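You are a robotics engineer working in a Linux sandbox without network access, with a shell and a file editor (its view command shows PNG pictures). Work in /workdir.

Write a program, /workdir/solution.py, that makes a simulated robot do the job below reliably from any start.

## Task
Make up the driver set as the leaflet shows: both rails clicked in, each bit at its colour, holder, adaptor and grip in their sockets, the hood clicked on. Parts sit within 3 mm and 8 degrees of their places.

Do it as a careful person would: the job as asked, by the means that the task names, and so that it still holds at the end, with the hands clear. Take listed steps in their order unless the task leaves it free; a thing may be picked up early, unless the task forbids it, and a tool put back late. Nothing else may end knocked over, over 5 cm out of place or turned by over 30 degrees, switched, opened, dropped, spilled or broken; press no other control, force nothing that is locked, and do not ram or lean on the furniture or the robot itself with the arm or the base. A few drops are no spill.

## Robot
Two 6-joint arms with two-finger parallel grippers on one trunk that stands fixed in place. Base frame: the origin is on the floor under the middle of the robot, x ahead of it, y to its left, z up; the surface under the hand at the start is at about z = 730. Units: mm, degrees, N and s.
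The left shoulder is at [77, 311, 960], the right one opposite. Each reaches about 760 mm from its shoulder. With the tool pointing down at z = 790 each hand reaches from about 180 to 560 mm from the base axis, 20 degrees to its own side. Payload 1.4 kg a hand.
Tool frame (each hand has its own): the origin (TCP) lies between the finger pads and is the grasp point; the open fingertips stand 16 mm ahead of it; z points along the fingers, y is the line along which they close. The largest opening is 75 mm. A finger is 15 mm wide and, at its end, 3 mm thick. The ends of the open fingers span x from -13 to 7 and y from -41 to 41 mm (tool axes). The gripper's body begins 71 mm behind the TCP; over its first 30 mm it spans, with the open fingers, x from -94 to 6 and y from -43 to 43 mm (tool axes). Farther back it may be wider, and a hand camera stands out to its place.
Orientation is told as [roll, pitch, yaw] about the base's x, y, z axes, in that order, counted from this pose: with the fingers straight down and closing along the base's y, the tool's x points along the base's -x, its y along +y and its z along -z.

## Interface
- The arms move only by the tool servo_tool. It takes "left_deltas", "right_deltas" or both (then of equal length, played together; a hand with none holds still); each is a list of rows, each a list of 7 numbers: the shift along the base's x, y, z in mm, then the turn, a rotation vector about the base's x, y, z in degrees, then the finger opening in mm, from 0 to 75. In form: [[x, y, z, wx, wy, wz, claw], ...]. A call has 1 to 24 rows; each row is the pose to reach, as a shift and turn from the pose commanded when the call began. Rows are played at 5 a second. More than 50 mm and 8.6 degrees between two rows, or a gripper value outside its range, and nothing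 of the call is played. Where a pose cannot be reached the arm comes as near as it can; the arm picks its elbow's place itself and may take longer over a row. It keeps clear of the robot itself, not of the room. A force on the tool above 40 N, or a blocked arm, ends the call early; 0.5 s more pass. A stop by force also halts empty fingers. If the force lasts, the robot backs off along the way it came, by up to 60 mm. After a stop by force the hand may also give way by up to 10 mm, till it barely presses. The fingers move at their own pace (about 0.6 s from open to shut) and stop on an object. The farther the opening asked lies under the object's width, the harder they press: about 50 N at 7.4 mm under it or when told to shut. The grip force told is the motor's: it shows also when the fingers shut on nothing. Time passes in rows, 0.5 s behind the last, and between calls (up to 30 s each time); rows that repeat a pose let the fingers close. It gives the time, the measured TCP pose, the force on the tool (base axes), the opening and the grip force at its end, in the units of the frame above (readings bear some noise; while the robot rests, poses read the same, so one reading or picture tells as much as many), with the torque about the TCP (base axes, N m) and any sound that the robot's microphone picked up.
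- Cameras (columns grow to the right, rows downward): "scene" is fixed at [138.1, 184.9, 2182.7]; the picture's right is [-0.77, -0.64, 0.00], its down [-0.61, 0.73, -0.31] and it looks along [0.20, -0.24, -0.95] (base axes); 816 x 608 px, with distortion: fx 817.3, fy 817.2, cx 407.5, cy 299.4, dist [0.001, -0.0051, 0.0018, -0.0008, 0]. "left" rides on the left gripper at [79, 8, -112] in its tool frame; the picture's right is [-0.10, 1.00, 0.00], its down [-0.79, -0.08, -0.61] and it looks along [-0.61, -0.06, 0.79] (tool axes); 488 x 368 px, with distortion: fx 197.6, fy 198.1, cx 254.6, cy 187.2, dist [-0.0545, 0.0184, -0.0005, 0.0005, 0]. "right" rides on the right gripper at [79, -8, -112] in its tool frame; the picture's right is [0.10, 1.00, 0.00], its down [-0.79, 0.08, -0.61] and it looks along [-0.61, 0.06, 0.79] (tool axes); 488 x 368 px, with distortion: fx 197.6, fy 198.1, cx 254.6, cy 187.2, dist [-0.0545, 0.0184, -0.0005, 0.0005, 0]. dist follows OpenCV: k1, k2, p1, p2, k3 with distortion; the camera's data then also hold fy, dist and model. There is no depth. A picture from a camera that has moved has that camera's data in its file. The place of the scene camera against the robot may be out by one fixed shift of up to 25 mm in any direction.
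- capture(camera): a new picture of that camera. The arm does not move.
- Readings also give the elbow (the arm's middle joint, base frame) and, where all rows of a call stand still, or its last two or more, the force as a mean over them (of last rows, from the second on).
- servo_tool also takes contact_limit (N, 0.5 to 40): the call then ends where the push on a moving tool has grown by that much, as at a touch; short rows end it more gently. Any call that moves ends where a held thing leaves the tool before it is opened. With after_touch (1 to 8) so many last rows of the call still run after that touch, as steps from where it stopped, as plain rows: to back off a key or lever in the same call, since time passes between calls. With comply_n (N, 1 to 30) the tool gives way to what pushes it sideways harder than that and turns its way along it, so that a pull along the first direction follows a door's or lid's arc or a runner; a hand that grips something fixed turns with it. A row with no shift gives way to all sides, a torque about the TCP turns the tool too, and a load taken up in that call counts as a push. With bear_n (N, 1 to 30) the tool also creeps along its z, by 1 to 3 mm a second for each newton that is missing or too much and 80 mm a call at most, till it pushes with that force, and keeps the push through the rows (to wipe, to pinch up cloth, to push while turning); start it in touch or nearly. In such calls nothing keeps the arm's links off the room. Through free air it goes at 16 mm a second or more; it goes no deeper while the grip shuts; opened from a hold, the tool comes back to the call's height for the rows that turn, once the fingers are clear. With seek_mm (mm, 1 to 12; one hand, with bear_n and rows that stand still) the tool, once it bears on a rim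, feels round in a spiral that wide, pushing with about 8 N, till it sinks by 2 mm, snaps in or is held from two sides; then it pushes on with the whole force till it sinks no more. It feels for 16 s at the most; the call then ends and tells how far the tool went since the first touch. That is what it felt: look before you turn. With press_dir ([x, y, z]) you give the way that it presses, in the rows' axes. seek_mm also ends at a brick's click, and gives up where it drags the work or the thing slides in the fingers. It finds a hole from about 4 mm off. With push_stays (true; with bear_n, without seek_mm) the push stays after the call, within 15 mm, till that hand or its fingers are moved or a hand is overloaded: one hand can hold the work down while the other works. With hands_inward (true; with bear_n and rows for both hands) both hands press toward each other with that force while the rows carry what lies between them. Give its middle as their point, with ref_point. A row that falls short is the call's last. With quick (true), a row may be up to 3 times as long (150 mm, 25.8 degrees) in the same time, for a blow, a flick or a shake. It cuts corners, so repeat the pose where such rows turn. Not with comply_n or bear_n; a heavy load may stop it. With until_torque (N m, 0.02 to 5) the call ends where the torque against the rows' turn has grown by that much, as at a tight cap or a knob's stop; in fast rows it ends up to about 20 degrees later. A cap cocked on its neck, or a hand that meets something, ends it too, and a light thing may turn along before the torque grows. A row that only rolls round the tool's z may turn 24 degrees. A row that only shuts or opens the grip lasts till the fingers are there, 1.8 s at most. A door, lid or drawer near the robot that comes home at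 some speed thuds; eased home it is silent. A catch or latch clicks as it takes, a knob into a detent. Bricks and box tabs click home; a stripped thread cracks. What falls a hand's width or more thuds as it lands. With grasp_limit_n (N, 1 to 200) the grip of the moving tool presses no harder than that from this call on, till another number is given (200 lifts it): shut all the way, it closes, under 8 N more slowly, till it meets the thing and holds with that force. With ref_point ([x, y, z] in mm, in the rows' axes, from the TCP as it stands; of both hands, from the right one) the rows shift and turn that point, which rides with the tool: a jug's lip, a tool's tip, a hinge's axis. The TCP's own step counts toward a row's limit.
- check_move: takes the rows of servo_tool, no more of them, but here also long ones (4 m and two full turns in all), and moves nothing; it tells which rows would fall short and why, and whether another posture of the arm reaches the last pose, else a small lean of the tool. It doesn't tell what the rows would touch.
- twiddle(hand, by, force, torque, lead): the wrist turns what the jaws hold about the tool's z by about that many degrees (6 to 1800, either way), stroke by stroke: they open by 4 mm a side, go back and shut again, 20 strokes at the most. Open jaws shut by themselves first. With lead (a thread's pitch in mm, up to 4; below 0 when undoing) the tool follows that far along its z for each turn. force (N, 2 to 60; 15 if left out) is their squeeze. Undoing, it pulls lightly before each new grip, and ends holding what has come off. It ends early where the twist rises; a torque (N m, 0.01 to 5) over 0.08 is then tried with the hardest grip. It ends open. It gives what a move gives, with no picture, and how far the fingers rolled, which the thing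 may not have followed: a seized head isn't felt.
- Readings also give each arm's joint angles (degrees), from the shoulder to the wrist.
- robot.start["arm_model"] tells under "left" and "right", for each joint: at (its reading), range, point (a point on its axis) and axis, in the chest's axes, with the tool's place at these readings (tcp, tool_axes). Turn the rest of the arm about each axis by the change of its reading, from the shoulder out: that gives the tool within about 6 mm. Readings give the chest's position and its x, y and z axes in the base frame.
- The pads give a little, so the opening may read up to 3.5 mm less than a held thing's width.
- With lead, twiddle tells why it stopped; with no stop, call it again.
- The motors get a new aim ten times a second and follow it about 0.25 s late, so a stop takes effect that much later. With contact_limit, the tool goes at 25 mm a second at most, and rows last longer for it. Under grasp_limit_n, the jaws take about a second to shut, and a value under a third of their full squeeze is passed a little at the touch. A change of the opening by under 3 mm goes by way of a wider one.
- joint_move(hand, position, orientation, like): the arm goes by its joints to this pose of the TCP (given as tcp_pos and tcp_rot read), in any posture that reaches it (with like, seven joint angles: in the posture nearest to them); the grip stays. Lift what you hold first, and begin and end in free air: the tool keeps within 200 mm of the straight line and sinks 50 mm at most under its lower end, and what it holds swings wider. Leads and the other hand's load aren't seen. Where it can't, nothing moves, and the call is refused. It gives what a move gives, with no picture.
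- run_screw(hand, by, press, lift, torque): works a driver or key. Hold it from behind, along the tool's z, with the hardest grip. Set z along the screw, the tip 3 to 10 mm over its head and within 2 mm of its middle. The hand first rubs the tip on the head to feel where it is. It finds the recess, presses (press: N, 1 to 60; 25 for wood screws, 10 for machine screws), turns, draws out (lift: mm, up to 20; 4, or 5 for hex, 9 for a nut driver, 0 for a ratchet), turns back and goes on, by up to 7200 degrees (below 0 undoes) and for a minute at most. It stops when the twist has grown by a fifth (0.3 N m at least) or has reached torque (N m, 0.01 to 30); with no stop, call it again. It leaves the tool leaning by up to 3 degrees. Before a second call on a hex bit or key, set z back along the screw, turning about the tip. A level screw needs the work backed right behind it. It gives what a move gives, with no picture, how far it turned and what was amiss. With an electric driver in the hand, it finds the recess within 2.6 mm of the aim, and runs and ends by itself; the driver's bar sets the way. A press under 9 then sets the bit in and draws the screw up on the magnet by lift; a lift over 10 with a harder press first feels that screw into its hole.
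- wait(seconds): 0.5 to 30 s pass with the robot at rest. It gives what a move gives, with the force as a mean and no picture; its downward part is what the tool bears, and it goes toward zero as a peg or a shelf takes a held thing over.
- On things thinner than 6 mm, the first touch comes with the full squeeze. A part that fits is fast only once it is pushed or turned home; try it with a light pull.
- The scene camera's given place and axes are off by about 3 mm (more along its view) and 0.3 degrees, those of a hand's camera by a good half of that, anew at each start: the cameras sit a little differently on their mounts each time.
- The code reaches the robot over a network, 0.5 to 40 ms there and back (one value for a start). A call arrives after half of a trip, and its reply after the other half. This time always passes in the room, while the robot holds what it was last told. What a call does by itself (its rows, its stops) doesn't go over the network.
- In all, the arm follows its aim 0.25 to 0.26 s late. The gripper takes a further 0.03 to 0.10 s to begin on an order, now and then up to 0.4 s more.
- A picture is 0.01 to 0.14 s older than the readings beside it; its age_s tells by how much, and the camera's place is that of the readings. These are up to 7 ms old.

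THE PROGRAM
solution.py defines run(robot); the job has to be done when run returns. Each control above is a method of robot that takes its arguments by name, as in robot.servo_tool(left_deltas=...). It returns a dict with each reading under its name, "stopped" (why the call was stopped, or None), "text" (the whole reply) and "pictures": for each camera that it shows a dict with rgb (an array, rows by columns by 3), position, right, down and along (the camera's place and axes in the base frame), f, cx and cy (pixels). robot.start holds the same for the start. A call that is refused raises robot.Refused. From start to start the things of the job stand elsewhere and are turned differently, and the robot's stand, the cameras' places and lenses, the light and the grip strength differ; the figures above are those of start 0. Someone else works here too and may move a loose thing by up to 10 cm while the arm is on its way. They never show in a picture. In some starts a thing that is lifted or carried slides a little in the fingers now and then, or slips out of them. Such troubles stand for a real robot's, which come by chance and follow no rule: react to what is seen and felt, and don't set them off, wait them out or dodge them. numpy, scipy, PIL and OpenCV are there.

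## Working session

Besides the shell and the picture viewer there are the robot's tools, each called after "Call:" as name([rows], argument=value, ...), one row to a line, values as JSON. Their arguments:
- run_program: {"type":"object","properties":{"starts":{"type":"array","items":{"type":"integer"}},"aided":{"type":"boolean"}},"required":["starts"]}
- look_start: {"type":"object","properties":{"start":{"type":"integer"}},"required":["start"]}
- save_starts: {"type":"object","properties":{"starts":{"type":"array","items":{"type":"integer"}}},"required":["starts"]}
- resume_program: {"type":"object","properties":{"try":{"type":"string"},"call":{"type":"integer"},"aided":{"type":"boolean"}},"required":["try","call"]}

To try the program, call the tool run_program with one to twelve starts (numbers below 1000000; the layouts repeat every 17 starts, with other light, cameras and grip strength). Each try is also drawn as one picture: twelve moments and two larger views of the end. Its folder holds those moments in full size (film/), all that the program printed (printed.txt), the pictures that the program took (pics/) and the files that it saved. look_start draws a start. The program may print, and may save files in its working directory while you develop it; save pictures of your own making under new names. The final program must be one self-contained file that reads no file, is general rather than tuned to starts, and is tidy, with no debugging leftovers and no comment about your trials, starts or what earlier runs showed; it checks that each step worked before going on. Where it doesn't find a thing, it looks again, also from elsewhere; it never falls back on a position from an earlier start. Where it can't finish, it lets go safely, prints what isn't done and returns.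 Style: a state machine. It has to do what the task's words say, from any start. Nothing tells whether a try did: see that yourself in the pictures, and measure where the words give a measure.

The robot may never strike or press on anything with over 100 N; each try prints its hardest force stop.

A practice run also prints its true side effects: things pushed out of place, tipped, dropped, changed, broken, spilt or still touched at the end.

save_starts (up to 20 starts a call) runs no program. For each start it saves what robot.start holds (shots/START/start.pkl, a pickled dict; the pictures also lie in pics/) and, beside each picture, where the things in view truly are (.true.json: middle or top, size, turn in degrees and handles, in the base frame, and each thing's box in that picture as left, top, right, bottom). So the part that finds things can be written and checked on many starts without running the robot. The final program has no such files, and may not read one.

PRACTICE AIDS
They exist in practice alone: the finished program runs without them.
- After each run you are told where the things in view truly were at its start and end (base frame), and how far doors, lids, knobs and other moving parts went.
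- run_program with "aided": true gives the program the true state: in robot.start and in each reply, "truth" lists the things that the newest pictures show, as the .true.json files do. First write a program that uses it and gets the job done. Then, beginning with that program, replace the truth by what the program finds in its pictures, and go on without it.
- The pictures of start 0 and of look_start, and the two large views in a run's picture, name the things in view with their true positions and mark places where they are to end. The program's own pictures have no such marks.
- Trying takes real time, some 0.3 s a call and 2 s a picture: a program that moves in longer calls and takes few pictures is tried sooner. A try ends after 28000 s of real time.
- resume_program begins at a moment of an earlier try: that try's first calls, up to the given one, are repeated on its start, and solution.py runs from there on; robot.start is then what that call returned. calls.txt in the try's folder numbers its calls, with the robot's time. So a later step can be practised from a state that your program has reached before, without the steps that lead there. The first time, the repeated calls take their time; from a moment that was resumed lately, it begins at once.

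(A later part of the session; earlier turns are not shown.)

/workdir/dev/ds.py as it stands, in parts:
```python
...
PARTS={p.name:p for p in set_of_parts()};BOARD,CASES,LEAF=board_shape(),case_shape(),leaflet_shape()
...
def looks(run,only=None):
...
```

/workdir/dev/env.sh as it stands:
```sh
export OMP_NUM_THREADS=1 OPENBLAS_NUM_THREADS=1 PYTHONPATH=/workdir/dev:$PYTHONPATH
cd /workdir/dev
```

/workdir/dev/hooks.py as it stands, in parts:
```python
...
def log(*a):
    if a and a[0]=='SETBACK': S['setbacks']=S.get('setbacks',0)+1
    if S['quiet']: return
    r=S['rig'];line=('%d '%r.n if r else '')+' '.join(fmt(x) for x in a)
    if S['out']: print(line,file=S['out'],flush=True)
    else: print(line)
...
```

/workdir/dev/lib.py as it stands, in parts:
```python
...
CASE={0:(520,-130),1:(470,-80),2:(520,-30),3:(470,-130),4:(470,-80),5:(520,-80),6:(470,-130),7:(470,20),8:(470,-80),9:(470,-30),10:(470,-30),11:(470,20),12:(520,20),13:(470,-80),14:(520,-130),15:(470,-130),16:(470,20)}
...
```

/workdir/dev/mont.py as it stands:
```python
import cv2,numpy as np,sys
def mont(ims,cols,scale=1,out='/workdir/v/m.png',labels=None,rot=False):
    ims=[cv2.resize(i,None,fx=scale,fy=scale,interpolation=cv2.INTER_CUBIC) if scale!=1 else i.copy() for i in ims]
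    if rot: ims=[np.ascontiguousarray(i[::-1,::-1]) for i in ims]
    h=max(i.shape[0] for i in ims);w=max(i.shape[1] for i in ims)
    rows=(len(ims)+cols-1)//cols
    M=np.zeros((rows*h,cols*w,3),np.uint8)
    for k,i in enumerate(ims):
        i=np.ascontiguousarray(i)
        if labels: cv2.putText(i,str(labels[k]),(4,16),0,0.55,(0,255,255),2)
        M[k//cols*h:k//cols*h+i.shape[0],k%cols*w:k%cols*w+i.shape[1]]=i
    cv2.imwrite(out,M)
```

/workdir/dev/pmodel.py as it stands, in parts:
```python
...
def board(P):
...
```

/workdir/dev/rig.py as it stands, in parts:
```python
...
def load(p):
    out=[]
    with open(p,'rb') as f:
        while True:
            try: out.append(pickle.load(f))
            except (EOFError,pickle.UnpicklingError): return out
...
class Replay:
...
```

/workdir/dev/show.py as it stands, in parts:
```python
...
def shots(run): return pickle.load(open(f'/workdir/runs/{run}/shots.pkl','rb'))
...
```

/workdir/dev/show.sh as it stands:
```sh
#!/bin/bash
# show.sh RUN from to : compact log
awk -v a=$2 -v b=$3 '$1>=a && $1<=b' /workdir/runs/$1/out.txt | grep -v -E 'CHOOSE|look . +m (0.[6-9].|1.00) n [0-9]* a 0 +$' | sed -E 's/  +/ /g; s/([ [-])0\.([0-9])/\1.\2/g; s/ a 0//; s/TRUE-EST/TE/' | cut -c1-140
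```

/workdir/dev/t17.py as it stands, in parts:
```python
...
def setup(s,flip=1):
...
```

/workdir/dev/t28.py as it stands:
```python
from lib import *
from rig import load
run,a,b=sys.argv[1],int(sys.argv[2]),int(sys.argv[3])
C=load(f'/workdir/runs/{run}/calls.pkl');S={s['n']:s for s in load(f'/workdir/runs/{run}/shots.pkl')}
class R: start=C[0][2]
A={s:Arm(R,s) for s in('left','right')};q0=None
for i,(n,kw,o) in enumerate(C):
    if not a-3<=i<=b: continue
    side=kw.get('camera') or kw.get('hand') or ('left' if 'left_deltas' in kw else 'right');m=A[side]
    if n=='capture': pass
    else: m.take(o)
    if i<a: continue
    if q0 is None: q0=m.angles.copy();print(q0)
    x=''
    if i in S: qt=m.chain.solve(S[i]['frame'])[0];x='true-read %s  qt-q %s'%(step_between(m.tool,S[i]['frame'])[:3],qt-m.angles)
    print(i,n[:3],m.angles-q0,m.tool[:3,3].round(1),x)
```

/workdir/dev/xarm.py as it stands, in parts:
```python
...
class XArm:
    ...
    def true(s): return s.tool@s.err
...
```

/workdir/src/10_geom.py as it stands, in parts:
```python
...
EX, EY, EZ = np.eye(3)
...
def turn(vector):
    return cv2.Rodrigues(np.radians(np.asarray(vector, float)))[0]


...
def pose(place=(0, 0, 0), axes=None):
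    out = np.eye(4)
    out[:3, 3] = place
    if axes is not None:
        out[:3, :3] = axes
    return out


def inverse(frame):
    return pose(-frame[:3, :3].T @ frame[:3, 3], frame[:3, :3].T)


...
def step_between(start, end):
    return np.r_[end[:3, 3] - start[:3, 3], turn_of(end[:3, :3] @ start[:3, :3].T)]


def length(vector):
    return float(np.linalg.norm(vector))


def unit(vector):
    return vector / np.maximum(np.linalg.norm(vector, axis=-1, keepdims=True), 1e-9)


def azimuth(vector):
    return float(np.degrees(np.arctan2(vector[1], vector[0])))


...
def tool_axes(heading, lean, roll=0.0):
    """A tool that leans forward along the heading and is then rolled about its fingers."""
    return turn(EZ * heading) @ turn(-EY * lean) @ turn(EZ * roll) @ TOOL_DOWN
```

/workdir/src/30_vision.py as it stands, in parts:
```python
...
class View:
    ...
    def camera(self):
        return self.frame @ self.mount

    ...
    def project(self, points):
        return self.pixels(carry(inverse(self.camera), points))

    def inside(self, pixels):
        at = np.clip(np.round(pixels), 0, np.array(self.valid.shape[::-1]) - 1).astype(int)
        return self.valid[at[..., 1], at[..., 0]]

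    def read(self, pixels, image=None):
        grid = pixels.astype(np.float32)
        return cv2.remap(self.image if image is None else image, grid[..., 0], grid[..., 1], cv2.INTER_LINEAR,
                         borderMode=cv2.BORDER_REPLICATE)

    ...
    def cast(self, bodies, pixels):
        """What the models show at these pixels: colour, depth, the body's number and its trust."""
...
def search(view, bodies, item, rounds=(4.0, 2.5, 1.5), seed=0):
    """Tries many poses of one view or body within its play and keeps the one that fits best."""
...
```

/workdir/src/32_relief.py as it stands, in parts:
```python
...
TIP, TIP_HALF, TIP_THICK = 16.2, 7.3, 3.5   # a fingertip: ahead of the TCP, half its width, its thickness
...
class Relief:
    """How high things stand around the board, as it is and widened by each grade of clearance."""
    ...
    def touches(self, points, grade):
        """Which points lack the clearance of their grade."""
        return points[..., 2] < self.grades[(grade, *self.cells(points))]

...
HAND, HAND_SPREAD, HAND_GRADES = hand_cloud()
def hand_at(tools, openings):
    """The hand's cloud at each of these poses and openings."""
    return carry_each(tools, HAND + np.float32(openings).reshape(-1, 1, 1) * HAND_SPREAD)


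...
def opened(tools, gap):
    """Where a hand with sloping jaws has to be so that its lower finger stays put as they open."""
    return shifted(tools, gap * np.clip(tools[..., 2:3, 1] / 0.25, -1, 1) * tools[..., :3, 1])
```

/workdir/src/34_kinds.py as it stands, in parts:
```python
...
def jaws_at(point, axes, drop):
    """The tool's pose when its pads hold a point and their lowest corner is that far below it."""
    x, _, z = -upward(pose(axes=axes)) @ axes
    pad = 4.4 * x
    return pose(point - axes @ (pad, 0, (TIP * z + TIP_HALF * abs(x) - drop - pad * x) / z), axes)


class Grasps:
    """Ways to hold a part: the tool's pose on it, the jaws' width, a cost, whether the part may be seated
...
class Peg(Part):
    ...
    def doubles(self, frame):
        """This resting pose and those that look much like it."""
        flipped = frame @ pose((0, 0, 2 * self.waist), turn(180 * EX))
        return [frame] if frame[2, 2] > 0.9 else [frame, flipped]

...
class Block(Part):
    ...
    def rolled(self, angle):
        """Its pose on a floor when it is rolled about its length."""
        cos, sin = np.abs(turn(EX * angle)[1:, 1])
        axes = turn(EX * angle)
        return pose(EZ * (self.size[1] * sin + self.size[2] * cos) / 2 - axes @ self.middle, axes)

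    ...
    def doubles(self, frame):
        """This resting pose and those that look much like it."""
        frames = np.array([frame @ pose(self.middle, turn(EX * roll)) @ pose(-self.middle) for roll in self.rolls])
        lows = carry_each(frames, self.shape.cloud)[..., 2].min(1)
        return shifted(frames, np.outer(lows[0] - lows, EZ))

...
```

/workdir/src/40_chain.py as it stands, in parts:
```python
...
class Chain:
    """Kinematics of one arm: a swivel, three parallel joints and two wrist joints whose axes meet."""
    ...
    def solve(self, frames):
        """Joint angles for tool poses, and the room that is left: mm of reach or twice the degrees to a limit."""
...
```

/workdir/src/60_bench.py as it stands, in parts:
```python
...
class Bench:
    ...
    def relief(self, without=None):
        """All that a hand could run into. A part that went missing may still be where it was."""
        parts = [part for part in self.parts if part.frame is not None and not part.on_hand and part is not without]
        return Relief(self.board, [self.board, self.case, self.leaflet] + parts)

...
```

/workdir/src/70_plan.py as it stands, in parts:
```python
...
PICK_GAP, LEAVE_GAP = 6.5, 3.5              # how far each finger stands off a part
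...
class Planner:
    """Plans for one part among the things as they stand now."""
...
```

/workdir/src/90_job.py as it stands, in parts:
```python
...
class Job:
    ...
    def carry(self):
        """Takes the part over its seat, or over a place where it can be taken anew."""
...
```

```bash
cd /workdir; grep -n -E "found (yellow|adaptor)|doubt|GRASP (yellow|adaptor)|shut|check (yellow|adaptor)" runs/021_start12/out.txt | cut -c1-150 | head -60; cat dev/ds.py dev/lib.py
```

```text
13:8 found yellow bit [40.0 180.0 24.7] [0.00 0.00 1.00] 0.82 0.88 False True
30:19 found adaptor [-56.6 -171.9 22.6] [-0.01 -0.01 1.00] 1.36 0.46 False False
47:31 doubt hood 175.00 0.55
62:40 doubt rail 156.00 0.89
71:49   shut 14.80 [-3.0 -0.00 30.3]
89:66 doubt rail 143.00 0.70
95:70   shut 14.80 [6.4 0.00 25.9]
130:109 doubt rail 125.00 0.70
136:114   shut 14.80 [-5.6 -0.00 33.3]
152:128 doubt rail 152.00 0.98
158:131   shut 14.80 [15.2 -0.00 20.4]
219:204   shut 10.70 [12.1 0.00 37.4]
243:229   shut 10.50 [10.5 0.00 37.3]
266:247 GRASP yellow bit left
270:251   shut 10.70 [10.7 -0.00 37.3]
282:262 doubt adaptor 65.40 0.22
283:262 found yellow bit [-58.5 -171.0 24.7] [-0.01 -0.00 1.00] 0.47 0.53 False False
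288:265 found adaptor [-66.4 -17.1 22.6] [-0.00 -0.00 1.00] 1.02 0.48 False False
293:267 GRASP yellow bit right
297:273   shut 11.50 [23.0 0.00 36.1]
399:392 check yellow bit [1.34 -0.18 -0.23 -0.94] 33.10 0.36
408:400   shut 10.50 [17.9 0.00 34.4]
437:436   shut 10.30 [16.7 0.00 35.0]
442:440 doubt adaptor 12.40 0.25
464:457 found adaptor [-65.7 -21.2 22.5] [0.01 -0.03 1.00] 0.89 0.69 False False
473:466   shut 10.70 [16.8 0.00 35.0]
505:517   shut 10.70 [18.0 -0.00 34.6]
565:617   shut 10.70 [23.0 -0.00 31.5]
594:650   shut 10.70 [22.1 0.00 40.4]
620:676 GRASP adaptor right
624:682   shut 10.70 [17.2 -0.00 32.8]
669:728 check adaptor [1.35 0.74 1.06 0.71] 35.60 0.66
678:735   shut 18.90 [9.7 -0.00 31.7]
701:755   shut 18.90 [10.2 -0.00 33.5]
725:778 check yellow bit [-0.06 0.25 0.15 -0.96] 15.20 0.76
732:778 check adaptor [1.04 0.15 -0.75 1.9] 27.40 0.58
737:780 check yellow bit [0.93 -0.41 0.58 -0.30] 31.20 0.49
743:780 check adaptor [1.19 0.30 -0.42 0.87] 29.20 0.68
748:783 check yellow bit [1.12 0.12 -0.43 -1.6] 16.80 0.67
755:783 check adaptor [1.5 0.37 1.17 0.79] 29.00 0.66
761:785 doubt hood 153.00 0.83
767:792   shut 57.60 [25.4 -0.00 46.1]
from lib import *
from rig import load
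import hooks;hooks.S['quiet']=True
TN={'rail':'bit rail','holder':'silver bit holder','adaptor':'gold socket adaptor','grip':'stubby grip','hood':'clear hood'}
def tname(n): return TN.get(n,n.replace(' bit',' collar bit'))
PARTS={p.name:p for p in set_of_parts()};BOARD,CASES,LEAF=board_shape(),case_shape(),leaflet_shape()
def tframe(p,t,flip=1):
    tilt=t.get('tilt',0);ax=turn(EZ*t['yaw'])@(turn(EX*tilt*flip) if isinstance(p,Block) else turn(EY*tilt*flip))
    return pose(np.array(t['centre'])-ax@p.middle,ax)
def looks(run,only=None):
    C=load(f'/workdir/runs/{run}/calls.pkl');s0=int(run.split('start')[1])%17;known={}
    for c in C:
        for t in c[2].get('truth',[]) or []:
            if 'centre' in t: known[(t['name'],*np.round(t['centre']))]=t
    for s in load(f'/workdir/runs/{run}/shots.pkl'):
        if only and s['n'] not in only: continue
        v=View(C[s['n']][2]['pictures'][s['side']],s['frame'],s['mount']);M=s['fixed'][0]@pose(-np.array(CASE[s0]+(740,)))
        B=[Body(BOARD,s['fixed'][0]),Body(CASES,s['fixed'][1]),Body(LEAF,s['fixed'][2],used=False),Body(finger_shape(s['opening']),np.eye(4),on_hand=True,used=False)]
        K=[Body(PARTS[n].shape,f,None,h,u) for n,f,h,u,_,_ in s['parts']]
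        T=[(n,M@tframe(p,t),t) for n,p in PARTS.items() for t in known.values() if t['name']==tname(n)]
        yield s,v,B,K,T
RUNS14=[f'014_start{k}' for k in(4,8,15,0,12,7,14,16)]
if __name__=='__main__':
    run,ks,sc=sys.argv[1],eval(sys.argv[2]),float(sys.argv[3]);crop=eval(sys.argv[5]) if len(sys.argv)>5 else None;raw=len(sys.argv)>6
    ims=[];L=[]
    for s,v,B,K,T in looks(run,ks):
        if raw: B=[Body(BOARD,pose((0,0,-1e4)))];K=[]
        ims.append(overlay(v,B+K,sc,crop));L.append(s['n'])
    mont(ims,int(sys.argv[4]),1,'/workdir/v/a.png',L)
import glob,pickle,json,sys,time,os
for _f in sorted(glob.glob('/workdir/src/*.py')): exec(compile(open(_f).read(),_f,'exec'))
from mont import mont
np.set_printoptions(precision=2,suppress=True,linewidth=180)
CASE={0:(520,-130),1:(470,-80),2:(520,-30),3:(470,-130),4:(470,-80),5:(520,-80),6:(470,-130),7:(470,20),8:(470,-80),9:(470,-30),10:(470,-30),11:(470,20),12:(520,20),13:(470,-80),14:(520,-130),15:(470,-130),16:(470,20)}
def tcp(o,side): return pose(o[side+'_tcp_pos'],Rotation.from_euler('xyz',o[side+'_tcp_rot'],degrees=True).as_matrix()@TOOL_DOWN)
def overlay(view,bodies,scale=3,crop=None,rot=True,gamma=0.8):
    im=(255*(view.image/255)**gamma).astype(np.uint8)[:,:,::-1]
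    im=cv2.resize(im,None,fx=scale,fy=scale,interpolation=cv2.INTER_CUBIC)
    e=Edges(view,bodies)
    if len(e.local):
        off,al=e.match(view,2.)
        for p,o,a in zip(e.pixels,off,al):
            c=(0,255,0) if a>.55 and abs(o)<.5 else (0,255,255) if a>.55 and abs(o)<1 else (0,0,255)
            cv2.circle(im,tuple(np.round(((p+.5)*scale-.5)*4).astype(int)),4,c,-1,cv2.LINE_AA,2)
    if crop is not None:
        x0,y0,x1,y1=[max(0,int(v*scale)) for v in crop];im=im[y0:y1,x0:x1]
    return np.ascontiguousarray(im[::-1,::-1] if rot else im)
```

```bash
cd /workdir; . dev/env.sh; cat > t44.py <<'E'
# TE of held pegs in the tool's level axes at the grasp look and at first line-up
from lib import *
from rig import load
import re
for run in sorted(glob.glob('/workdir/runs/%s_*'%sys.argv[1])):
    S={s['n']:s for s in load(run+'/shots.pkl')};L=open(run+'/out.txt').read().splitlines();st=None;rows=[];cur=None
    for l in L:
        w=l.split()
        if len(w)>2 and w[1].isupper() and w[1]!='SETBACK':
            st=w[1];name=w[2]
            if st=='GRASP': cur=dict(name=name,side=w[-1][0],miss=0);rows.append(cur)
            if st=='BACK_OFF': cur['miss']+=1
        if len(w)>1 and w[1]=='pick': pk=w[3]
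        m=re.search(r'TRUE-EST \[(.*?)\]',l)
        if m and cur and st in('GRASP','LINE_UP') and (st=='GRASP' or not cur['miss']):
            f=S[int(w[0])]['frame'];h=turn(EZ*azimuth(f[:,1]));e=h.T@np.array(list(map(float,m.group(1).split())));cur[st]=e;cur['h'+st]=azimuth(-f[:,0]);cur['l']=pk
    print(run[-7:],*['\n  %s %s %s h%d/%d g(%.1f %.1f) s(%.1f %.1f %.1f)%s'%(r['name'][:4],r['side'],r['l'],r['hGRASP'],r['hLINE_UP'],r['GRASP'][1],r['GRASP'][0],r['LINE_UP'][1],r['LINE_UP'][0],r['LINE_UP'][2],' MISS'*r['miss']) for r in rows if 'LINE_UP' in r and 'GRASP' in r and r['name'] not in('rail','hood','grip') and r['side']==sys.argv[2]])
E
python3 t44.py 021 l
```

```text
start12 
  red l l20 h-60/-59 g(-0.5 -0.5) s(-0.2 0.1 0.7) 
  oran l l20 h-74/-73 g(-0.4 -0.3) s(-0.9 -0.5 0.1) 
  gree l l29 h-14/-73 g(-0.2 -0.2) s(-1.1 -0.3 0.5) 
  blue l l29 h-74/-15 g(0.1 0.2) s(-0.9 -0.2 0.4) 
  purp l l30 h44/-76 g(0.8 -0.4) s(-0.4 -0.4 0.0) 
  pink l l30 h43/-77 g(-1.2 -0.0) s(-1.3 0.0 0.4) MISS MISS 
  whit l l40 h60/-2 g(-0.3 -0.9) s(-0.2 -0.3 -0.1)
start13 
  red l l20 h-90/-29 g(-0.5 -0.6) s(-0.5 -0.1 0.3) 
  oran l l30 h-74/-76 g(-1.1 0.2) s(-2.0 -0.4 -0.6) MISS MISS 
  yell l l29 h-75/-75 g(-0.3 0.4) s(-1.0 0.2 -0.3) 
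  gree l l30 h-14/-74 g(-0.6 -0.1) s(0.4 0.2 0.3) 
  whit l l49 h44/-15 g(-1.5 -0.2) s(-0.6 0.1 0.3)
start14
start15
_start5 
  red l l29 h0/-59 g(-0.2 -0.0) s(-1.0 -0.2 0.7) 
  oran l l30 h-75/-73 g(-0.5 0.8) s(-1.0 -0.3 0.1) 
  yell l l41 h0/0 g(0.8 0.2) s(0.5 -0.0 0.7) 
  gree l l39 h60/2 g(-0.0 -0.5) s(-0.6 -0.4 -0.1)
_start7 
  red l l19 h90/-90 g(-1.3 -0.4) s(-2.4 -0.5 -1.4) MISS MISS 
  oran l l10 h89/-90 g(-0.3 -0.1) s(-0.1 -0.4 -0.8) 
  yell l l10 h30/-89 g(0.0 -0.3) s(-0.1 0.6 0.4) 
  gree l l19 h-75/-76 g(-0.2 -0.1) s(0.4 0.5 0.3) 
  blue l l29 h-91/30 g(-0.2 -0.4) s(0.3 0.2 0.8) 
  purp l l29 h44/-76 g(0.4 -0.4) s(-0.2 -0.5 -0.6) 
  pink l l29 h45/-73 g(-0.3 0.1) s(-0.5 -0.0 -0.4) 
  whit l l29 h44/-78 g(0.1 -0.6) s(-0.2 -0.0 0.2)
_start8
_start9 
  red l l19 h-90/-91 g(-0.3 -0.1) s(-0.2 0.1 0.7) 
  oran l l19 h-90/-89 g(-0.8 -0.3) s(-0.9 -0.6 0.3) 
  yell l l19 h-74/-75 g(0.2 -0.3) s(-0.6 -0.8 -0.0) 
  gree l l19 h-15/-75 g(-1.4 0.0) s(-1.5 0.1 0.7) 
  blue l l29 h-91/-91 g(-1.8 -0.2) s(-1.8 -0.2 -0.1) MISS MISS 
  purp l l29 h45/-75 g(0.7 -0.1) s(1.3 0.4 1.4) 
  pink l l29 h45/-75 g(0.7 -0.5) s(0.2 -0.3 1.4) 
  whit l l39 h61/0 g(0.2 -0.3) s(0.7 0.2 0.9)
```

```bash
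cd /workdir; . dev/env.sh; (python3 t44.py 021 r; python3 t44.py 020 r;  python3 t44.py 020 l) | grep -o 's(.*' | sed 's/[s()]//g' | awk '{a+=$1;aa+=$1*$1;b+=$2;bb+=$2*$2;n++; if($4!="") print} END{print n,a/n,sqrt(aa/n-(a/n)^2),b/n,sqrt(bb/n-(b/n)^2)}'
```

```text
76.6 55.7 -23.7 MISS MISS MISS MISS MISS MISS 
-26.0 32.1 -14.1 MISS
-1.6 -0.3 -0.2 MISS 
-2.0 -0.5 -1.8 MISS MISS 
-1.6 0.5 0.2 MISS MISS MISS MISS MISS 
-1.9 1.4 0.4 MISS MISS 
-1.4 0.5 -1.3 MISS MISS 
-3.8 0.0 -4.2 MISS MISS MISS MISS MISS MISS MISS MISS 
-1.7 -0.3 -1.0 MISS MISS
-1.8 -0.7 -0.6 MISS MISS 
2.0 0.6 1.3 MISS 
-2.4 -0.2 0.3 MISS
-0.7 0.0 1.1 MISS
-0.4 -0.1 -0.1 MISS 
65 0.484615 10.0813 1.28923 7.88046
```

```bash
cd /workdir; grep -E "pick|way|shut|found rail|SETBACK|SET_DOWN|slid" runs/021_start8/out.txt | cut -c1-130 | head -70
```

```text
10 found rail [182.8 70.0 6.2] [0.08 0.46 0.88] 1.31 0.86 True False
17 found rail [135.0 -38.5 7.0] [-0.00 -0.00 1.00] 1.16 0.98 False False
23   pick left l15 t59 False [76.9]
27 found rail [203.7 60.0 -2.0] [0.00 -1.00 0.00] 0.54 0.73 False False
27   pick right l34 t-30 False [18.1]
32 found rail [202.8 59.5 -2.0] [0.00 1.00 -0.00] 0.65 0.77 False False
32   pick right l34 t-30 False [23.2]
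34 found rail [202.8 59.0 -2.0] [-0.00 1.00 0.00] 0.64 0.68 False False
42   shut 13.00 [-9.2 -7.0 29.5]
44 slid rail [-10.0 0.26 -14.7 0.07 0.01 -0.11] 0.23 0.65 52.00 45.00
44   way 206.33 [-68.0 60.0 28.2] l34 t-31 [74.9]
46 SET_DOWN rail right
58 found rail [-55.4 66.6 9.7] [0.04 -0.95 -0.30] 1.34 0.63 True False
58   pick right l22 t-17 False [125.5]
66   shut 13.00 [3.2 -7.0 20.8]
68   way 10.51 [-34.0 -300.0 0.00] l20 t56 [62.6]
71 slid rail [-1.5 -0.06 -3.9 0.02 -0.01 0.37] 0.61 0.77 78.00 68.00
71   way 11.22 [-34.0 -300.0 0.00] l20 t55 [62.6]
73 SET_DOWN rail right
82 found rail [-27.5 -302.8 7.0] [0.00 -0.00 1.00] 1.27 0.63 False False
82   pick right l20 t0 True [118.6]
88 found rail [-28.0 -302.4 7.0] [0.00 -0.00 -1.00] 1.50 0.63 False False
88   pick right l19 t0 False [119.0]
96   shut 14.90 [0.71 -0.00 13.9]
98   way 20.79 [-34.0 -307.0 8.0] l19 t55 [63.3]
100 SET_DOWN rail right
108 found rail [-34.5 -291.2 8.0] [0.00 1.00 0.00] 1.34 0.62 False False
108   pick right l19 t0 False [113.5]
114 found rail [-33.7 -289.9 7.1] [0.00 0.00 -1.00] 1.50 0.60 False False
114   pick right l19 t0 False [114.1]
127   shut 14.90 [1.20 -0.00 14.9]
129   way 20.79 [-34.0 -307.0 8.0] l20 t55 [62.4]
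131 SET_DOWN rail right
140 found rail [-34.2 -292.7 8.0] [0.00 1.00 -0.00] 1.33 0.67 False False
140   pick right l19 t0 False [113.8]
148 found rail [-34.1 -293.2 8.0] [-0.00 -1.00 0.00] 1.50 0.82 False False
148   pick right l20 t0 False [104.0]
158   shut 14.90 [-13.0 7.0 26.3]
160   way 10.64 [-34.0 -300.0 0.00] l20 t-55 [49.3]
162 SET_DOWN rail right
164 slid rail [0.39 -0.51 1.10 -0.13 0.01 -0.18] 0.25 0.53 57.00 49.00
172 found rail [-28.3 -309.9 7.0] [-0.00 0.00 -1.00] 1.35 0.94 False False
172   pick right l20 t0 False [126.2]
180   shut 14.90 [1.6 -0.00 13.6]
182   way 20.79 [-34.0 -307.0 8.0] l19 t55 [62.5]
184 SET_DOWN rail right
194 found rail [-34.2 -290.0 8.0] [-0.00 1.00 0.00] 1.38 0.64 False False
194   pick right l20 t0 False [113.4]
```

```bash
cd /workdir; . dev/env.sh; cat > t45.py <<'E'
# hole contrast on each visible face of fitted rails
from ds import *
P=PARTS['rail'];ims=[];L=[]
for run in sys.argv[1].split(','):
    for s,v,B,K,T in looks(run):
        for k,q in zip(K,s['parts']):
            if q[0]!='rail' or q[2] or q[5]<.5 or q[4]<40: continue
            c=carry(inverse(B[0].frame),carry(k.frame,P.middle))
            if abs(c[0]-7)<3: continue
            out=[]
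            for f in P.doubles(k.frame):
                pts=carry(f,[(x,0,14) for x in range(-33,34,11)]);fac=unit(v.camera[:3,3]-pts.mean(0))@f[:3,2];px=v.project(pts)
                if fac<.2 or not v.inside(px).all() or (v.cast(B+[b for b in K if b is not k],px)[1]<carry(inverse(v.camera),pts)[:,2]-3).any(): continue
                lv=np.log(v.read(px[None])[0].mean(1)+10);d=(lv[1::2]-lv[:-1:2]),(lv[1::2]-lv[2::2]);d=np.r_[d]
                out.append('%s f%.2f %.2f/%.2f'%('top' if f[2,2]>.7 else 'side',fac,np.median(d),np.median(abs(d))))
            print(run[4:],s['n'],c.round(),'d%d m%.2f'%(length(carry(k.frame,P.middle)-v.camera[:3,3]),q[5]),' | '.join(out))
E
python3 t45.py 021_start8,021_start14,021_start15 | cut -c6-130 | awk 'NR%2==0' | head -70
```

```text
8 21 [136. -38.   7.] d334 m0.99 
8 32 [203.  59.  -2.] d221 m0.75 top f0.72 0.01/0.01
8 34 [203.  59.  -2.] d218 m0.68 top f0.69 0.00/0.01
8 38 [135. -37.   7.] d91 m0.55 top f0.54 1.26/1.26
8 56 [135. -38.   7.] d319 m0.95 top f0.58 1.32/1.32 | side f0.61 0.02/0.02
8 73 [135. -38.   7.] d470 m0.87 top f0.26 0.14/0.14 | side f0.92 0.00/0.03
8 84 [135. -38.   7.] d427 m0.95 top f0.38 0.41/0.41 | side f0.90 0.03/0.03
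8 90 [135. -38.   7.] d424 m0.97 top f0.39 0.46/0.46 | side f0.90 0.01/0.03
8 92 [135. -38.   7.] d398 m0.98 
8 100 [134. -38.   7.] d469 m0.86 top f0.28 0.11/0.11 | side f0.91 0.01/0.03
8 108 [135. -38.   7.] d484 m0.90 top f0.31 0.13/0.13 | side f0.90 -0.00/0.01
8 116 [135. -38.   7.] d419 m0.96 top f0.39 0.38/0.38 | side f0.90 0.01/0.03
8 129 [135. -38.   7.] d426 m0.95 top f0.41 0.47/0.47 | side f0.90 -0.01/0.02
8 140 [134. -38.   7.] d486 m0.88 top f0.31 0.13/0.13 | side f0.90 -0.00/0.01
8 148 [135. -38.   7.] d476 m0.97 top f0.38 0.36/0.36 | side f0.91 0.01/0.02
8 160 [135. -38.   7.] d438 m0.97 top f0.40 0.40/0.40 | side f0.90 -0.01/0.01
8 184 [134. -39.   7.] d468 m0.83 top f0.27 0.07/0.07 | side f0.92 -0.01/0.03
8 194 [135. -38.   7.] d485 m0.87 top f0.31 0.16/0.16 | side f0.90 -0.01/0.05
14 17 [194.  15.   6.] d304 m0.64 side f0.60 0.03/0.03
14 29 [205.  20.  -2.] d223 m0.70 top f0.75 0.01/0.02
14 40 [214.  20.  -2.] d156 m0.71 top f0.33 -0.03/0.10 | side f0.22 -0.03/0.09
14 59 [ 71. -27.   7.] d163 m0.59 
14 63 [ 71. -27.   7.] d186 m0.92 top f0.67 0.95/0.95 | side f0.57 -0.01/0.02
14 67 [ 71. -27.   7.] d150 m0.79 
14 71 [ 71. -27.   7.] d167 m0.82 
14 75 [ 71. -27.   7.] d189 m0.91 top f0.65 0.96/0.96 | side f0.54 0.02/0.03
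14 79 [ 71. -27.   7.] d166 m0.75 top f0.74 1.02/1.02
14 85 [ 71. -27.   7.] d249 m0.98 top f0.68 1.35/1.35 | side f0.69 -0.01/0.05
14 93 [ 71. -27.   7.] d285 m0.98 
14 101 [ 70. -28.   7.] d360 m0.98 top f0.47 0.54/0.54 | side f0.52 0.02/0.02
14 105 [ 71. -27.   7.] d333 m0.98 
14 152 [ 70. -27.   7.] d353 m1.00 top f0.39 0.66/0.66 | side f0.59 0.03/0.03
14 159 [ 71. -27.   7.] d249 m0.97 top f0.68 1.38/1.38 | side f0.69 -0.01/0.03
14 163 [ 71. -27.   7.] d169 m0.74 top f0.74 1.05/1.05
14 169 [ 71. -28.   7.] d225 m0.91 top f0.56 1.01/1.01 | side f0.46 0.01/0.01
14 177 [ 71. -28.   7.] d217 m0.70 
14 181 [ 71. -27.   7.] d264 m0.78 
14 187 [ 71. -27.   7.] d223 m0.91 top f0.55 0.96/0.96 | side f0.46 -0.01/0.03
14 193 [ 71. -27.   7.] d214 m0.83 top f0.70 1.04/1.04 | side f0.42 0.00/0.01
14 197 [ 71. -28.   7.] d253 m0.91 top f0.49 0.91/0.91
14 201 [ 71. -28.   7.] d299 m0.94 
14 208 [ 71. -27.   7.] d223 m0.93 top f0.55 0.97/0.97 | side f0.47 0.01/0.02
14 214 [ 70. -28.   7.] d357 m0.98 top f0.46 0.68/0.68 | side f0.52 -0.02/0.03
14 220 [ 71. -27.   7.] d248 m0.98 top f0.68 1.36/1.36 | side f0.69 -0.02/0.06
14 232 [ 71. -27.   7.] d245 m0.92 
15 17 [173.  66.   7.] d300 m0.86 top f0.56 1.45/1.45
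15 25 [173.  65.   7.] d194 m0.73 top f0.60 1.17/1.17
15 29 [173.  66.   7.] d280 m0.87 
15 34 [172.  66.   7.] d106 m0.82 
15 49 [173.  66.   7.] d261 m0.83 top f0.55 1.30/1.30
15 53 [211. -23.  -2.] d142 m0.80 top f0.55 -0.01/0.03 | side f0.28 0.01/0.17
15 73 [ -67. -142.    8.] d149 m0.62 top f0.62 -0.01/0.13
15 89 [174.  66.   7.] d355 m0.81 top f0.46 0.92/0.92
15 97 [174.  67.   7.] d356 m0.80 top f0.46 1.02/1.02
```

```bash
cd /workdir; . dev/env.sh; cat t42.py; python3 t42.py 021_start8 '[10,17,27,32,34,36]' rail 2>&1 | tail -3; python3 - <<'E'
import json,glob
for s in (8,14,15):
    for f in glob.glob('/workdir/shots/%d/pics/*scene*.true.json'%s):
        T=json.load(open(f));T=T if isinstance(T,list) else T.get('things',T)
        for t in T:
            if 'rail' in t['name'] or 'leaf' in t['name']: print(s,{k:v for k,v in t.items() if k!='box'})
E
```

```text
# crops about a part: raw and with overlay
from ds import *
run,ns,name=sys.argv[1],eval(sys.argv[2]),sys.argv[3];ims=[];L=[];R=int(sys.argv[4]) if len(sys.argv)>4 else 55
for s,v,B,K,T in looks(run,ns):
    k=[(length((v.frame@b.frame if b.on_hand else b.frame)[:3,3]-v.frame[:3,3]),i) for i,(b,q) in enumerate(zip(K,s['parts'])) if q[0]==name]
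    if k and min(k)[0]<150: b=K[min(k)[1]];c=carry(v.frame@b.frame if b.on_hand else b.frame,PARTS[name].middle)
    else: c=min((carry(f,PARTS[n].middle) for n,f,_ in T if n==name),key=lambda c:length(c-v.frame[:3,3]))
    x,y=v.project(c);x=np.clip(x,R,520-R);y=np.clip(y,R*.75,392-R*.75)
    for bb in ([Body(BOARD,pose((0,0,-1e4)))],B+K)[:1+(len(sys.argv)<6)]: ims.append(cv2.resize(overlay(v,bb,220/R,(x-R,y-R*.75,x+R,y+R*.75)),(440,330)));L.append(s['n'])
mont(ims,4,1,'/workdir/v/a.png',L)
8 {'name': 'bit rail', 'centre': [673.0, -21.0, 738.0], 'size': [88.0, 16.0, 14.0], 'yaw': -92.0, 'tilt': 90, 'foot_top_z': [730.0, 746.0]}
8 {'name': 'bit rail', 'centre': [605.0, -118.0, 747.0], 'size': [88.0, 16.0, 14.0], 'yaw': -56.0, 'tilt': 0, 'foot_top_z': [740.0, 754.0]}
14 {'name': 'bit rail', 'centre': [728.0, -113.0, 738.0], 'size': [88.0, 16.0, 14.0], 'yaw': -99.0, 'tilt': 90, 'foot_top_z': [730.0, 746.0]}
14 {'name': 'bit rail', 'centre': [591.0, -157.0, 747.0], 'size': [88.0, 16.0, 14.0], 'yaw': -91.0, 'tilt': 0, 'foot_top_z': [740.0, 754.0]}
15 {'name': 'bit rail', 'centre': [643.0, -64.0, 747.0], 'size': [88.0, 16.0, 14.0], 'yaw': -132.0, 'tilt': 0, 'foot_top_z': [740.0, 754.0]}
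15 {'name': 'bit rail', 'centre': [663.0, -157.0, 743.0], 'size': [88.0, 16.0, 14.0], 'yaw': 104.0, 'tilt': 19, 'foot_top_z': [730.0, 756.0]}
```

View /workdir/v/a.png

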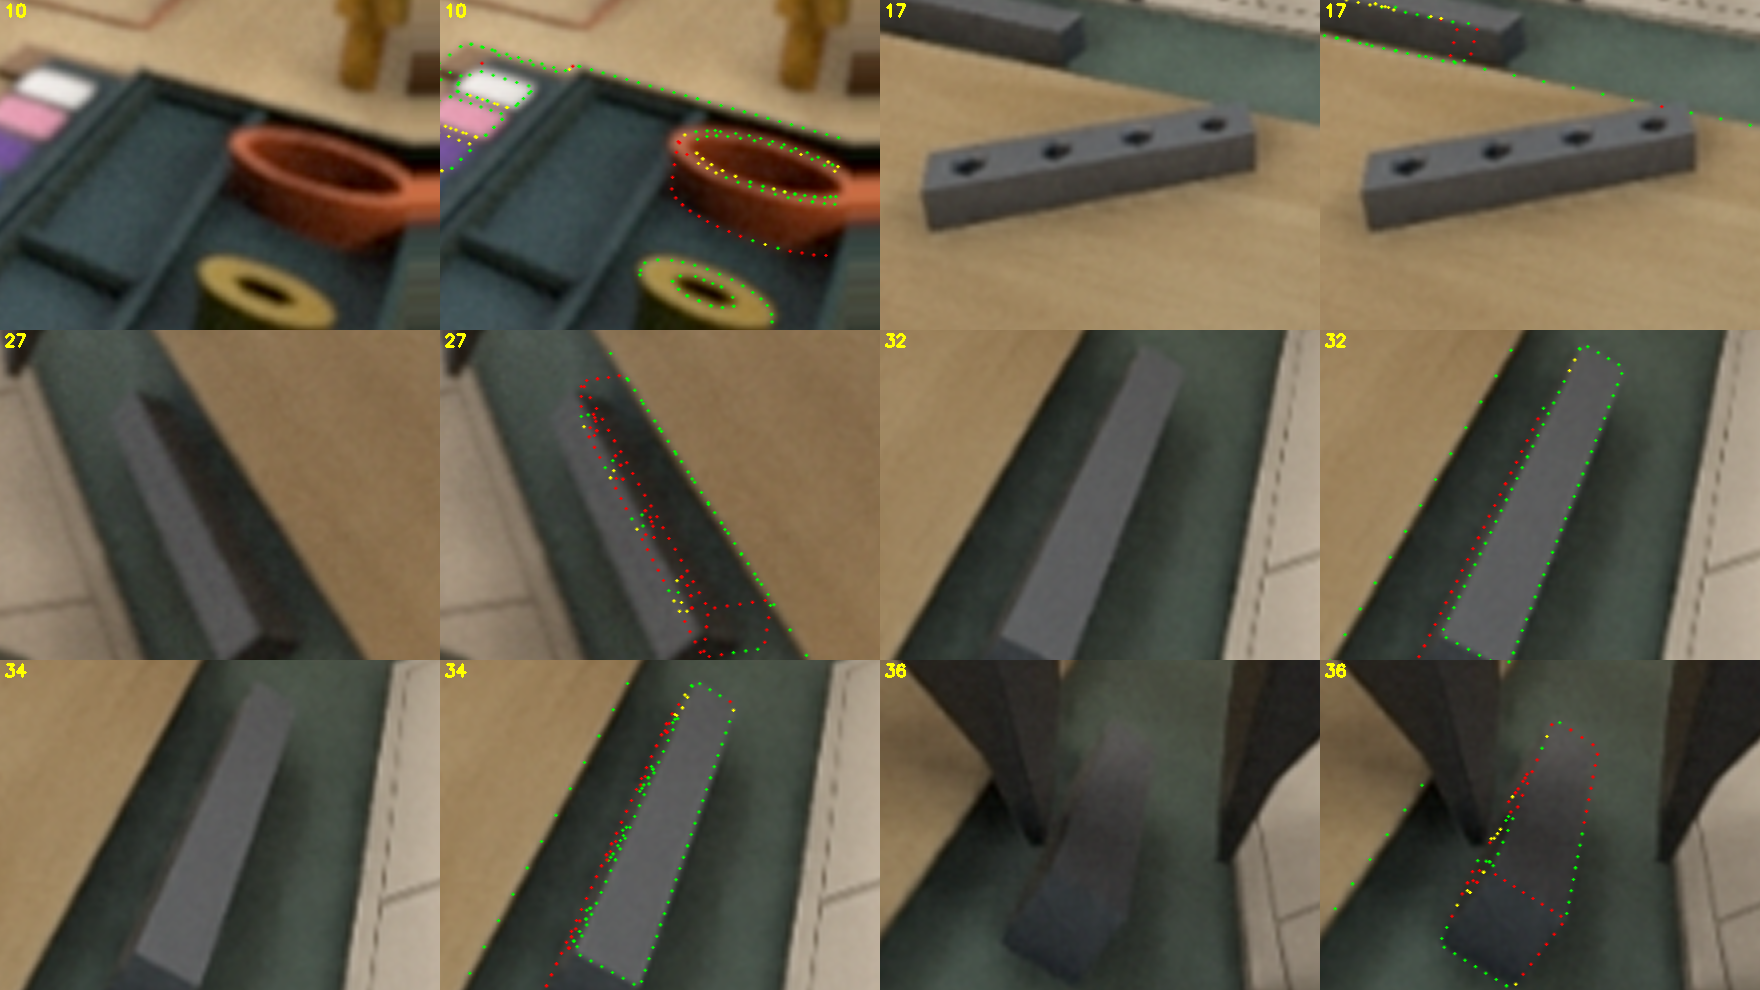

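```bash
cd /workdir; . dev/env.sh; cat t17.py; grep -E "leaflet|pick|found rail" ../runs/021_start14/out.txt | head -8; grep -E "leaflet" ../runs/021_start{8,15}/out.txt; python3 - <<'E'
from lib import *
s=pickle.load(open('/workdir/shots/14/start.pkl','rb'));c=Chain(s,'right');print(c.low,c.high,c.shoulder,c.bones,abs(c.bones))
E
```

```text
# plans on the true layouts
from lib import *
from t7 import truth
import hooks;hooks.S['quiet']=True
TN={'rail':'bit rail','holder':'silver bit holder','adaptor':'gold socket adaptor','grip':'stubby grip','hood':'clear hood'}
def tname(p): return TN.get(p.name,p.name.replace(' bit',' collar bit'))
class R:
    def __init__(s,st): s.start=st
def setup(s,flip=1):
    st=pickle.load(open(f'/workdir/shots/{s}/start.pkl','rb'));B=Bench();c=CASE[s]+(740,);T=truth(s)
    B.board.frame=B.case.frame=pose(c);lf=[t for t in T if 'leaf' in t['name']];B.leaflet.frame=pose((c[0]+225,c[1],730));B.ground=Relief(B.board,[B.board,B.case,B.leaflet])
    for p in B.parts:
        t=[t for t in T if t['name']==tname(p)]
        if not t: print('no',p.name);continue
        t=t[0];T.remove(t);tilt=t.get('tilt',0)
        ax=turn(EZ*t['yaw'])@(turn(EX*tilt*(flip if tilt>45 else 1)) if isinstance(p,Block) else turn(EY*tilt))
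        if 0<tilt<45 and ax[0,2]<0: ax=turn(EZ*t['yaw'])@turn(-EX*tilt)
        p.frame=pose(np.array(t['centre'])-ax@p.middle,ax);p.found=True;p.keyed=bool(p.lead_in) and p.name!='adaptor'
        if p.keyed: p.frame=pose(p.frame[:3,3],turn(-90*EZ))
    return B,[Arm(R(st),k) for k in('left','right')]
def desc(T): return 'l%d t%d'%(np.degrees(np.arctan2(-T[2,0],-T[2,2])),np.degrees(np.arcsin(T[2,1])))
if __name__=='__main__':
  for s in eval(sys.argv[1]):
    B,arms=setup(s,int(sys.argv[2]) if len(sys.argv)>2 else 1);out=[];t0=time.time()
    for p in B.parts:
        if p.frame is None: continue
        o=p.name[:3]+':'
        for k in range(5):
            P=Planner(B,arms,p);r=P.pick()
            if not r: o+='NO PICK';break
            arm,g=r;T=p.frame@g[0];c=P.way.cost
            for a in arms: a.parked=a is not arm
            p.frame=p.squared(inverse(g[0]));p.on_hand=True
            w=P.delivery(arm,g[3])
            if not w: o+='NO DELIV';break
            U=w.release@inverse(p.frame)
            o+=('%s%d'%(arm.side[0].upper(),c))+('(%s r%d>%s r%d)'%(desc(T),arm.solve(T)[1],desc(U),arm.solve(U)[1]) if c>7 else '');p.on_hand=False
            if w.rest is None: p.frame=w.release;p.seated=True;break
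            p.frame=w.rest;o+='@%d,%d '%tuple(w.rest[:2,3]-CASE[s])
        out.append(o)
    print(s,'%.0fs'%(time.time()-t0),' '.join(out),flush=True)
1 leaflet [250.8 -42.2 -10.1 0.02 1.02 -0.40] 0.91
15 found rail [193.0 16.3 4.9] [-0.13 -0.31 -0.94] 1.21 0.70 True False
17 found rail [71.4 -27.5 7.1] [-0.00 -0.00 1.00] 1.19 0.80 False False
23   pick right l25 t-43 False [8.2]
26 found rail [201.0 21.1 -2.1] [0.00 1.00 -0.00] 0.42 0.76 False False
26   pick right l35 t-39 False [11.1]
29 found rail [205.0 19.5 -2.1] [0.00 1.00 -0.00] 0.50 0.70 False False
59 found rail [71.1 -27.5 7.1] [-0.00 -0.00 1.00] 0.98 0.60 False False
../runs/021_start8/out.txt:1 leaflet [246.8 -41.0 -10.0 -0.09 1.02 -0.59] 0.85
../runs/021_start15/out.txt:1 leaflet [242.9 10.1 -10.0 -0.07 1.15 0.18] 1.00
[-148.  -88.    2.  -88.    2. -118.] [173. 118. 175.  88. 178. 118.] [  59.78 -299.92  919.  ] [ 19.98 +40.9j   94.48+246.5j  251.98 -13.1j   -0.13 -73.96j] [ 45.52 263.99 252.32  73.96]
```

```bash
cd /workdir; . dev/env.sh; cat > t46.py <<'E'
from t17 import *
for s in (14,8):
  B,arms=setup(s,-1);B.leaflet.frame=pose((CASE[s][0]+248,CASE[s][1]-42,730));B.ground=Relief(B.board,[B.board,B.case,B.leaflet])
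  p=[p for p in B.parts[:2] if p.frame[2,2]<.5][0];P=Planner(B,arms,p);print(p.frame[:3,2])
  face=p.rolled(90 if p.frame[2,1]>0 else -90);wide,high=14,16;rows=[];meta=[]
  for tilt,heading,lean,along,yaw in itertools.product(range(-44,45,2),(0,180),range(-40,56,5),(-38,-33,-20,20,33,38),(0,)):
    if abs(tilt)<16: continue
    cos,sin,side=np.cos(np.radians(tilt)),np.sin(np.radians(tilt)),np.copysign(.5,tilt)
    near=np.array([along,-side*wide,.4+TIP_THICK*abs(sin)]);rise=high-near[2];width=wide*cos+rise*abs(sin);tp=turn(EX*tilt)
    tool=jaws_at(near+tp@(0,side*width,4),tp@tool_axes(heading,lean),4);rows.append((inverse(face)@tool,width,0,0,0));meta.append((tilt,heading,lean,along))
  G=Grasps(rows);meta=np.array(meta)
  for arm in arms:
    T=p.frame@G.tools;q,room=arm.solve(T);pts=hand_at(opened(T,PICK_GAP),G.widths+2*PICK_GAP);free=~P.relief.touches(pts,HAND_GRADES).any(1)
    for lim in (10,0,-6):
        ok=np.flatnonzero(free&(room>lim));ok=ok[np.lexsort((-room[ok],abs(meta[ok,0])))][:3]
        print(s,arm.side,lim,[(tuple(map(int,meta[k])),int(room[k])) for k in ok],q[ok[:1]].round())
E
python3 t46.py
```

```text
[ 0.99 -0.16  0.  ]
14 left 10 [] []
14 left 0 [] []
14 left -6 [] []
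14 right 10 [((32, 180, 40, 33), 10), ((34, 180, 40, 33), 16), ((34, 180, 35, 33), 14)] [[  9.  78.  43.  17.  61. -73.]]
14 right 0 [((30, 180, 40, 33), 3), ((30, 180, 35, 38), 2), ((30, 180, 35, 33), 0)] [[  9.  81.  37.  22.  60. -72.]]
14 right -6 [((28, 180, 40, 33), -3), ((30, 180, 40, 33), 3), ((30, 180, 35, 38), 2)] [[  9.  82.  33.  27.  60. -72.]]
[ 1.   -0.03  0.  ]
8 left 10 [((32, 0, 40, -38), 15), ((32, 0, 40, -33), 13), ((32, 0, 35, -38), 12)] [[ 21.  76.  48.  14.  61. -72.]]
8 left 0 [((28, 0, 40, -38), 2), ((28, 0, 40, -33), 0), ((30, 0, 40, -38), 8)] [[ 20.  81.  35.  25.  60. -71.]]
8 left -6 [((26, 0, 45, -38), -2), ((26, 0, 45, -33), -3), ((26, 0, 40, -38), -4)] [[ 19.  83.  33.  26.  54. -71.]]
8 right 10 [((24, 180, 45, 38), 10), ((26, 180, 45, 38), 17), ((26, 180, 45, 33), 15)] [[ 15.  77.  44.  22.  54. -70.]]
8 right 0 [((22, 180, 45, 38), 3), ((22, 180, 45, 33), 2), ((22, 180, 40, 38), 0)] [[ 15.  80.  37.  28.  53. -70.]]
8 right -6 [((20, 180, 45, 38), -3), ((20, 180, 45, 33), -4), ((22, 180, 45, 38), 3)] [[ 15.  82.  33.  32.  53. -70.]]
```

```bash
cd /workdir; . dev/env.sh; cp -r /workdir/src /workdir/src_v021; cat > t47.py <<'E'
from lib import *
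import hooks
from rig import Replay,Halt
R=Replay(sys.argv[1]);hooks.S['quiet']=True
pk=Planner.pick
def spy(P):
  if R.n>=int(sys.argv[2]):
    p=P.part;print(R.n,carry(inverse(P.bench.board.frame),p.centre),P.bench.board.frame[:3,3],azimuth(p.frame[:,0]),[a.sag.shift for a in P.arms])
    face=p.rolled(90 if p.frame[2,1]>0 else -90);wide,high=14,16;rows=[];meta=[]
    for tilt,heading,lean,along in itertools.product(range(-44,45,2),(0,180),range(20,50,3),(-38,-33,33,38)):
        if abs(tilt)<16: continue
        cos,sin,side=np.cos(np.radians(tilt)),np.sin(np.radians(tilt)),np.copysign(.5,tilt)
        near=np.array([along,-side*wide,.4+TIP_THICK*abs(sin)]);rise=high-near[2];width=wide*cos+rise*abs(sin);tp=turn(EX*tilt)
        tool=jaws_at(near+tp@(0,side*width,4),tp@tool_axes(heading,lean),4);rows.append((inverse(face)@tool,width,0,0,0));meta.append((tilt,heading,lean,along))
    G=Grasps(rows);meta=np.array(meta);arm=P.arms[1]
    T=p.frame@G.tools;q,room=arm.solve(T);pts=hand_at(opened(T,PICK_GAP),G.widths+2*PICK_GAP);hit=P.relief.touches(pts,HAND_GRADES);free=~hit.any(1)
    for fr in (free,True):
      for lim in (10,0):
        ok=np.flatnonzero(fr&(room>lim));ok=ok[np.lexsort((-room[ok],abs(meta[ok,0])))][:3]
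        print(lim,[(tuple(map(int,meta[k])),int(room[k])) for k in ok],q[ok[:1]].round(),HAND[hit[ok[0]]][:3])
    sys.exit()
  return pk(P)
Planner.pick=spy
run(R)
E
python3 t47.py 021_start14 26; grep -E "board" ../runs/021_start14/out.txt | head -2; ./show.sh 021_start14 26 60
```

```text
26 [201.02  21.11  -2.08] [ 531.5  -138.96  740.  ] 81.00970774946776 [array([ 2.72, -6.57, -0.56]), array([-4.93, -8.09, -2.27])]
10 [((-44, 0, 41, 33), 11), ((-44, 0, 38, 33), 10)] [[ 16.  81.  45.   0.  68. -71.]] []
0 [((-40, 0, 41, 33), 1), ((-40, 0, 38, 33), 0), ((-42, 0, 41, 33), 7)] [[ 16.  84.  35.  10.  67. -70.]] []
10 [((-36, 0, 44, -38), 14), ((-36, 0, 47, -38), 14), ((-36, 0, 41, -38), 14)] [[  8.  78.  47.   9.  57. -74.]] [[-7.3   3.5  16.2 ]
 [ 2.16  3.57 12.  ]
 [-2.98  3.57 12.  ]]
0 [((-32, 0, 47, -38), 2), ((-32, 0, 44, -38), 2), ((-32, 0, 41, -38), 1)] [[  7.  82.  36.  18.  53. -73.]] [[-7.3   3.5  16.2 ]
 [-2.98  3.57 12.  ]
 [ 7.3   4.02  7.  ]]
1 board [531.5 -139.0 735.3] 0.56
26 doubt rail 118.00 .22
26 found rail [201.0 21.1 -2.1] [.00 1.00 -.00] .42 .76 False False
26 APPROACH rail right
26 pick right l35 t-39 False [11.1]
29 doubt rail 121.00 .70
29 found rail [205.0 19.5 -2.1] [.00 1.00 -.00] .50 .70 False False
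29 GRASP rail right
31 align [-.00 -1.8 -17.8 .38 1.6 .18] 12.55
39 trimmed [-.93 -.58 1.01 -.09 .55 .17]
40 look r m .58 n 13 a 3 
40 align [6.7 -.64 2.1 .01 1.9 .45] 4.93
48 trimmed [.87 .31 -.26 -.30 1.12 .27]
49 align [4.4 .41 -1.45 -1.33 4.6 2.7] 3.47
52 trimmed [.41 .13 -.13 -.28 1.6 .36]
55 shut .00 [.35 -.00 12.3]
55 SETBACK the jaws are empty
55 RECOVER rail right
57 FIND rail right
57 SURVEY rail right
59 doubt rail 151.00 .59
59 found rail [71.1 -27.5 7.1] [-.00 -.00 1.00] .98 .60 False False
59 SURVEY rail right
```

```bash
cd /workdir; . dev/env.sh; awk '$1>=26 && $1<=55' ../runs/021_start14/out.txt | grep look; python3 ds.py 021_start14 '[29,31,40,49]' 1.6 2; python3 - <<'E'
from ds import *
for s,v,B,K,T in looks('021_start14',[26,29,31,40,49]): print(s['n'],step_between(s['prior'],s['frame']) if 0 else '',carry(inverse(B[0].frame),s['frame'][:3,3]).round(1))
E
python3 t28.py 021_start14 29 40 | cut -c1-170
```

```text
26   look r  m 0.70 n 164 a 0  
29   look r  m 0.77 n 199 a 0  
31   look r  m 0.78 n 18 a 0  
40   look r  m 0.58 n 13 a 3  
49   look r  m 0.70 n 13 a 0  
26  [175.9  27.  110. ]
29  [181.1  18.6 124.3]
31  [201.7  15.9  34.2]
40  [200.7  15.3  14.3]
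49  [206.9  14.4  17.8]
[ 15.84  65.23  45.59  23.79  75.18 -72.18]
29 cap [0. 0. 0. 0. 0. 0.] [ 709.  -113.9  857.5] true-read [ 3.69 -7.3   6.8 ]  qt-q [-1.52 -3.08  6.87 -7.33 -3.27  0.47]
30 ser [ -0.84  16.73 -11.2   -6.12  -1.08  -0.52] [ 729.9 -115.4  761.9] 
31 cap [ -0.84  16.73 -11.2   -6.12  -1.08  -0.52] [ 729.9 -115.4  761.9] true-read [ 3.38 -8.63 12.26]  qt-q [-1.46 -4.84  9.72 -8.49 -2.83  0.24]
32 ser [ -0.86  18.26 -12.35  -8.13  -0.36   0.16] [ 735.5 -116.2  757.6] 
33 ser [ -0.89  17.47 -10.5   -9.39  -0.67   0.45] [ 734.3 -115.8  757.3] 
34 ser [ -0.91  17.05  -8.64 -11.91  -0.71   0.58] [ 735.6 -115.6  756.2] 
35 ser [ -0.92  16.9   -8.12 -12.4   -0.79   0.56] [ 735.4 -115.5  755.7] 
36 ser [ -0.91  16.83  -7.53 -13.23  -0.8    0.08] [ 735.9 -115.4  755. ] 
37 ser [ -0.91  17.79  -7.45 -12.94  -0.78   0.58] [ 731.  -116.6  741.9] 
38 ser [ -0.93  18.36  -8.8  -11.98  -0.78   0.59] [ 731.8 -116.6  742.1] 
39 ser [ -0.87  18.82 -10.43 -10.02  -0.79   0.59] [ 730.9 -116.1  742.6] 
40 cap [ -0.87  18.82 -10.43 -10.02  -0.79   0.59] [ 730.9 -116.1  742.6] true-read [ 1.47 -8.49 11.67]  qt-q [-1.5  -4.89  9.76 -7.88 -3.26 -0.57]
```

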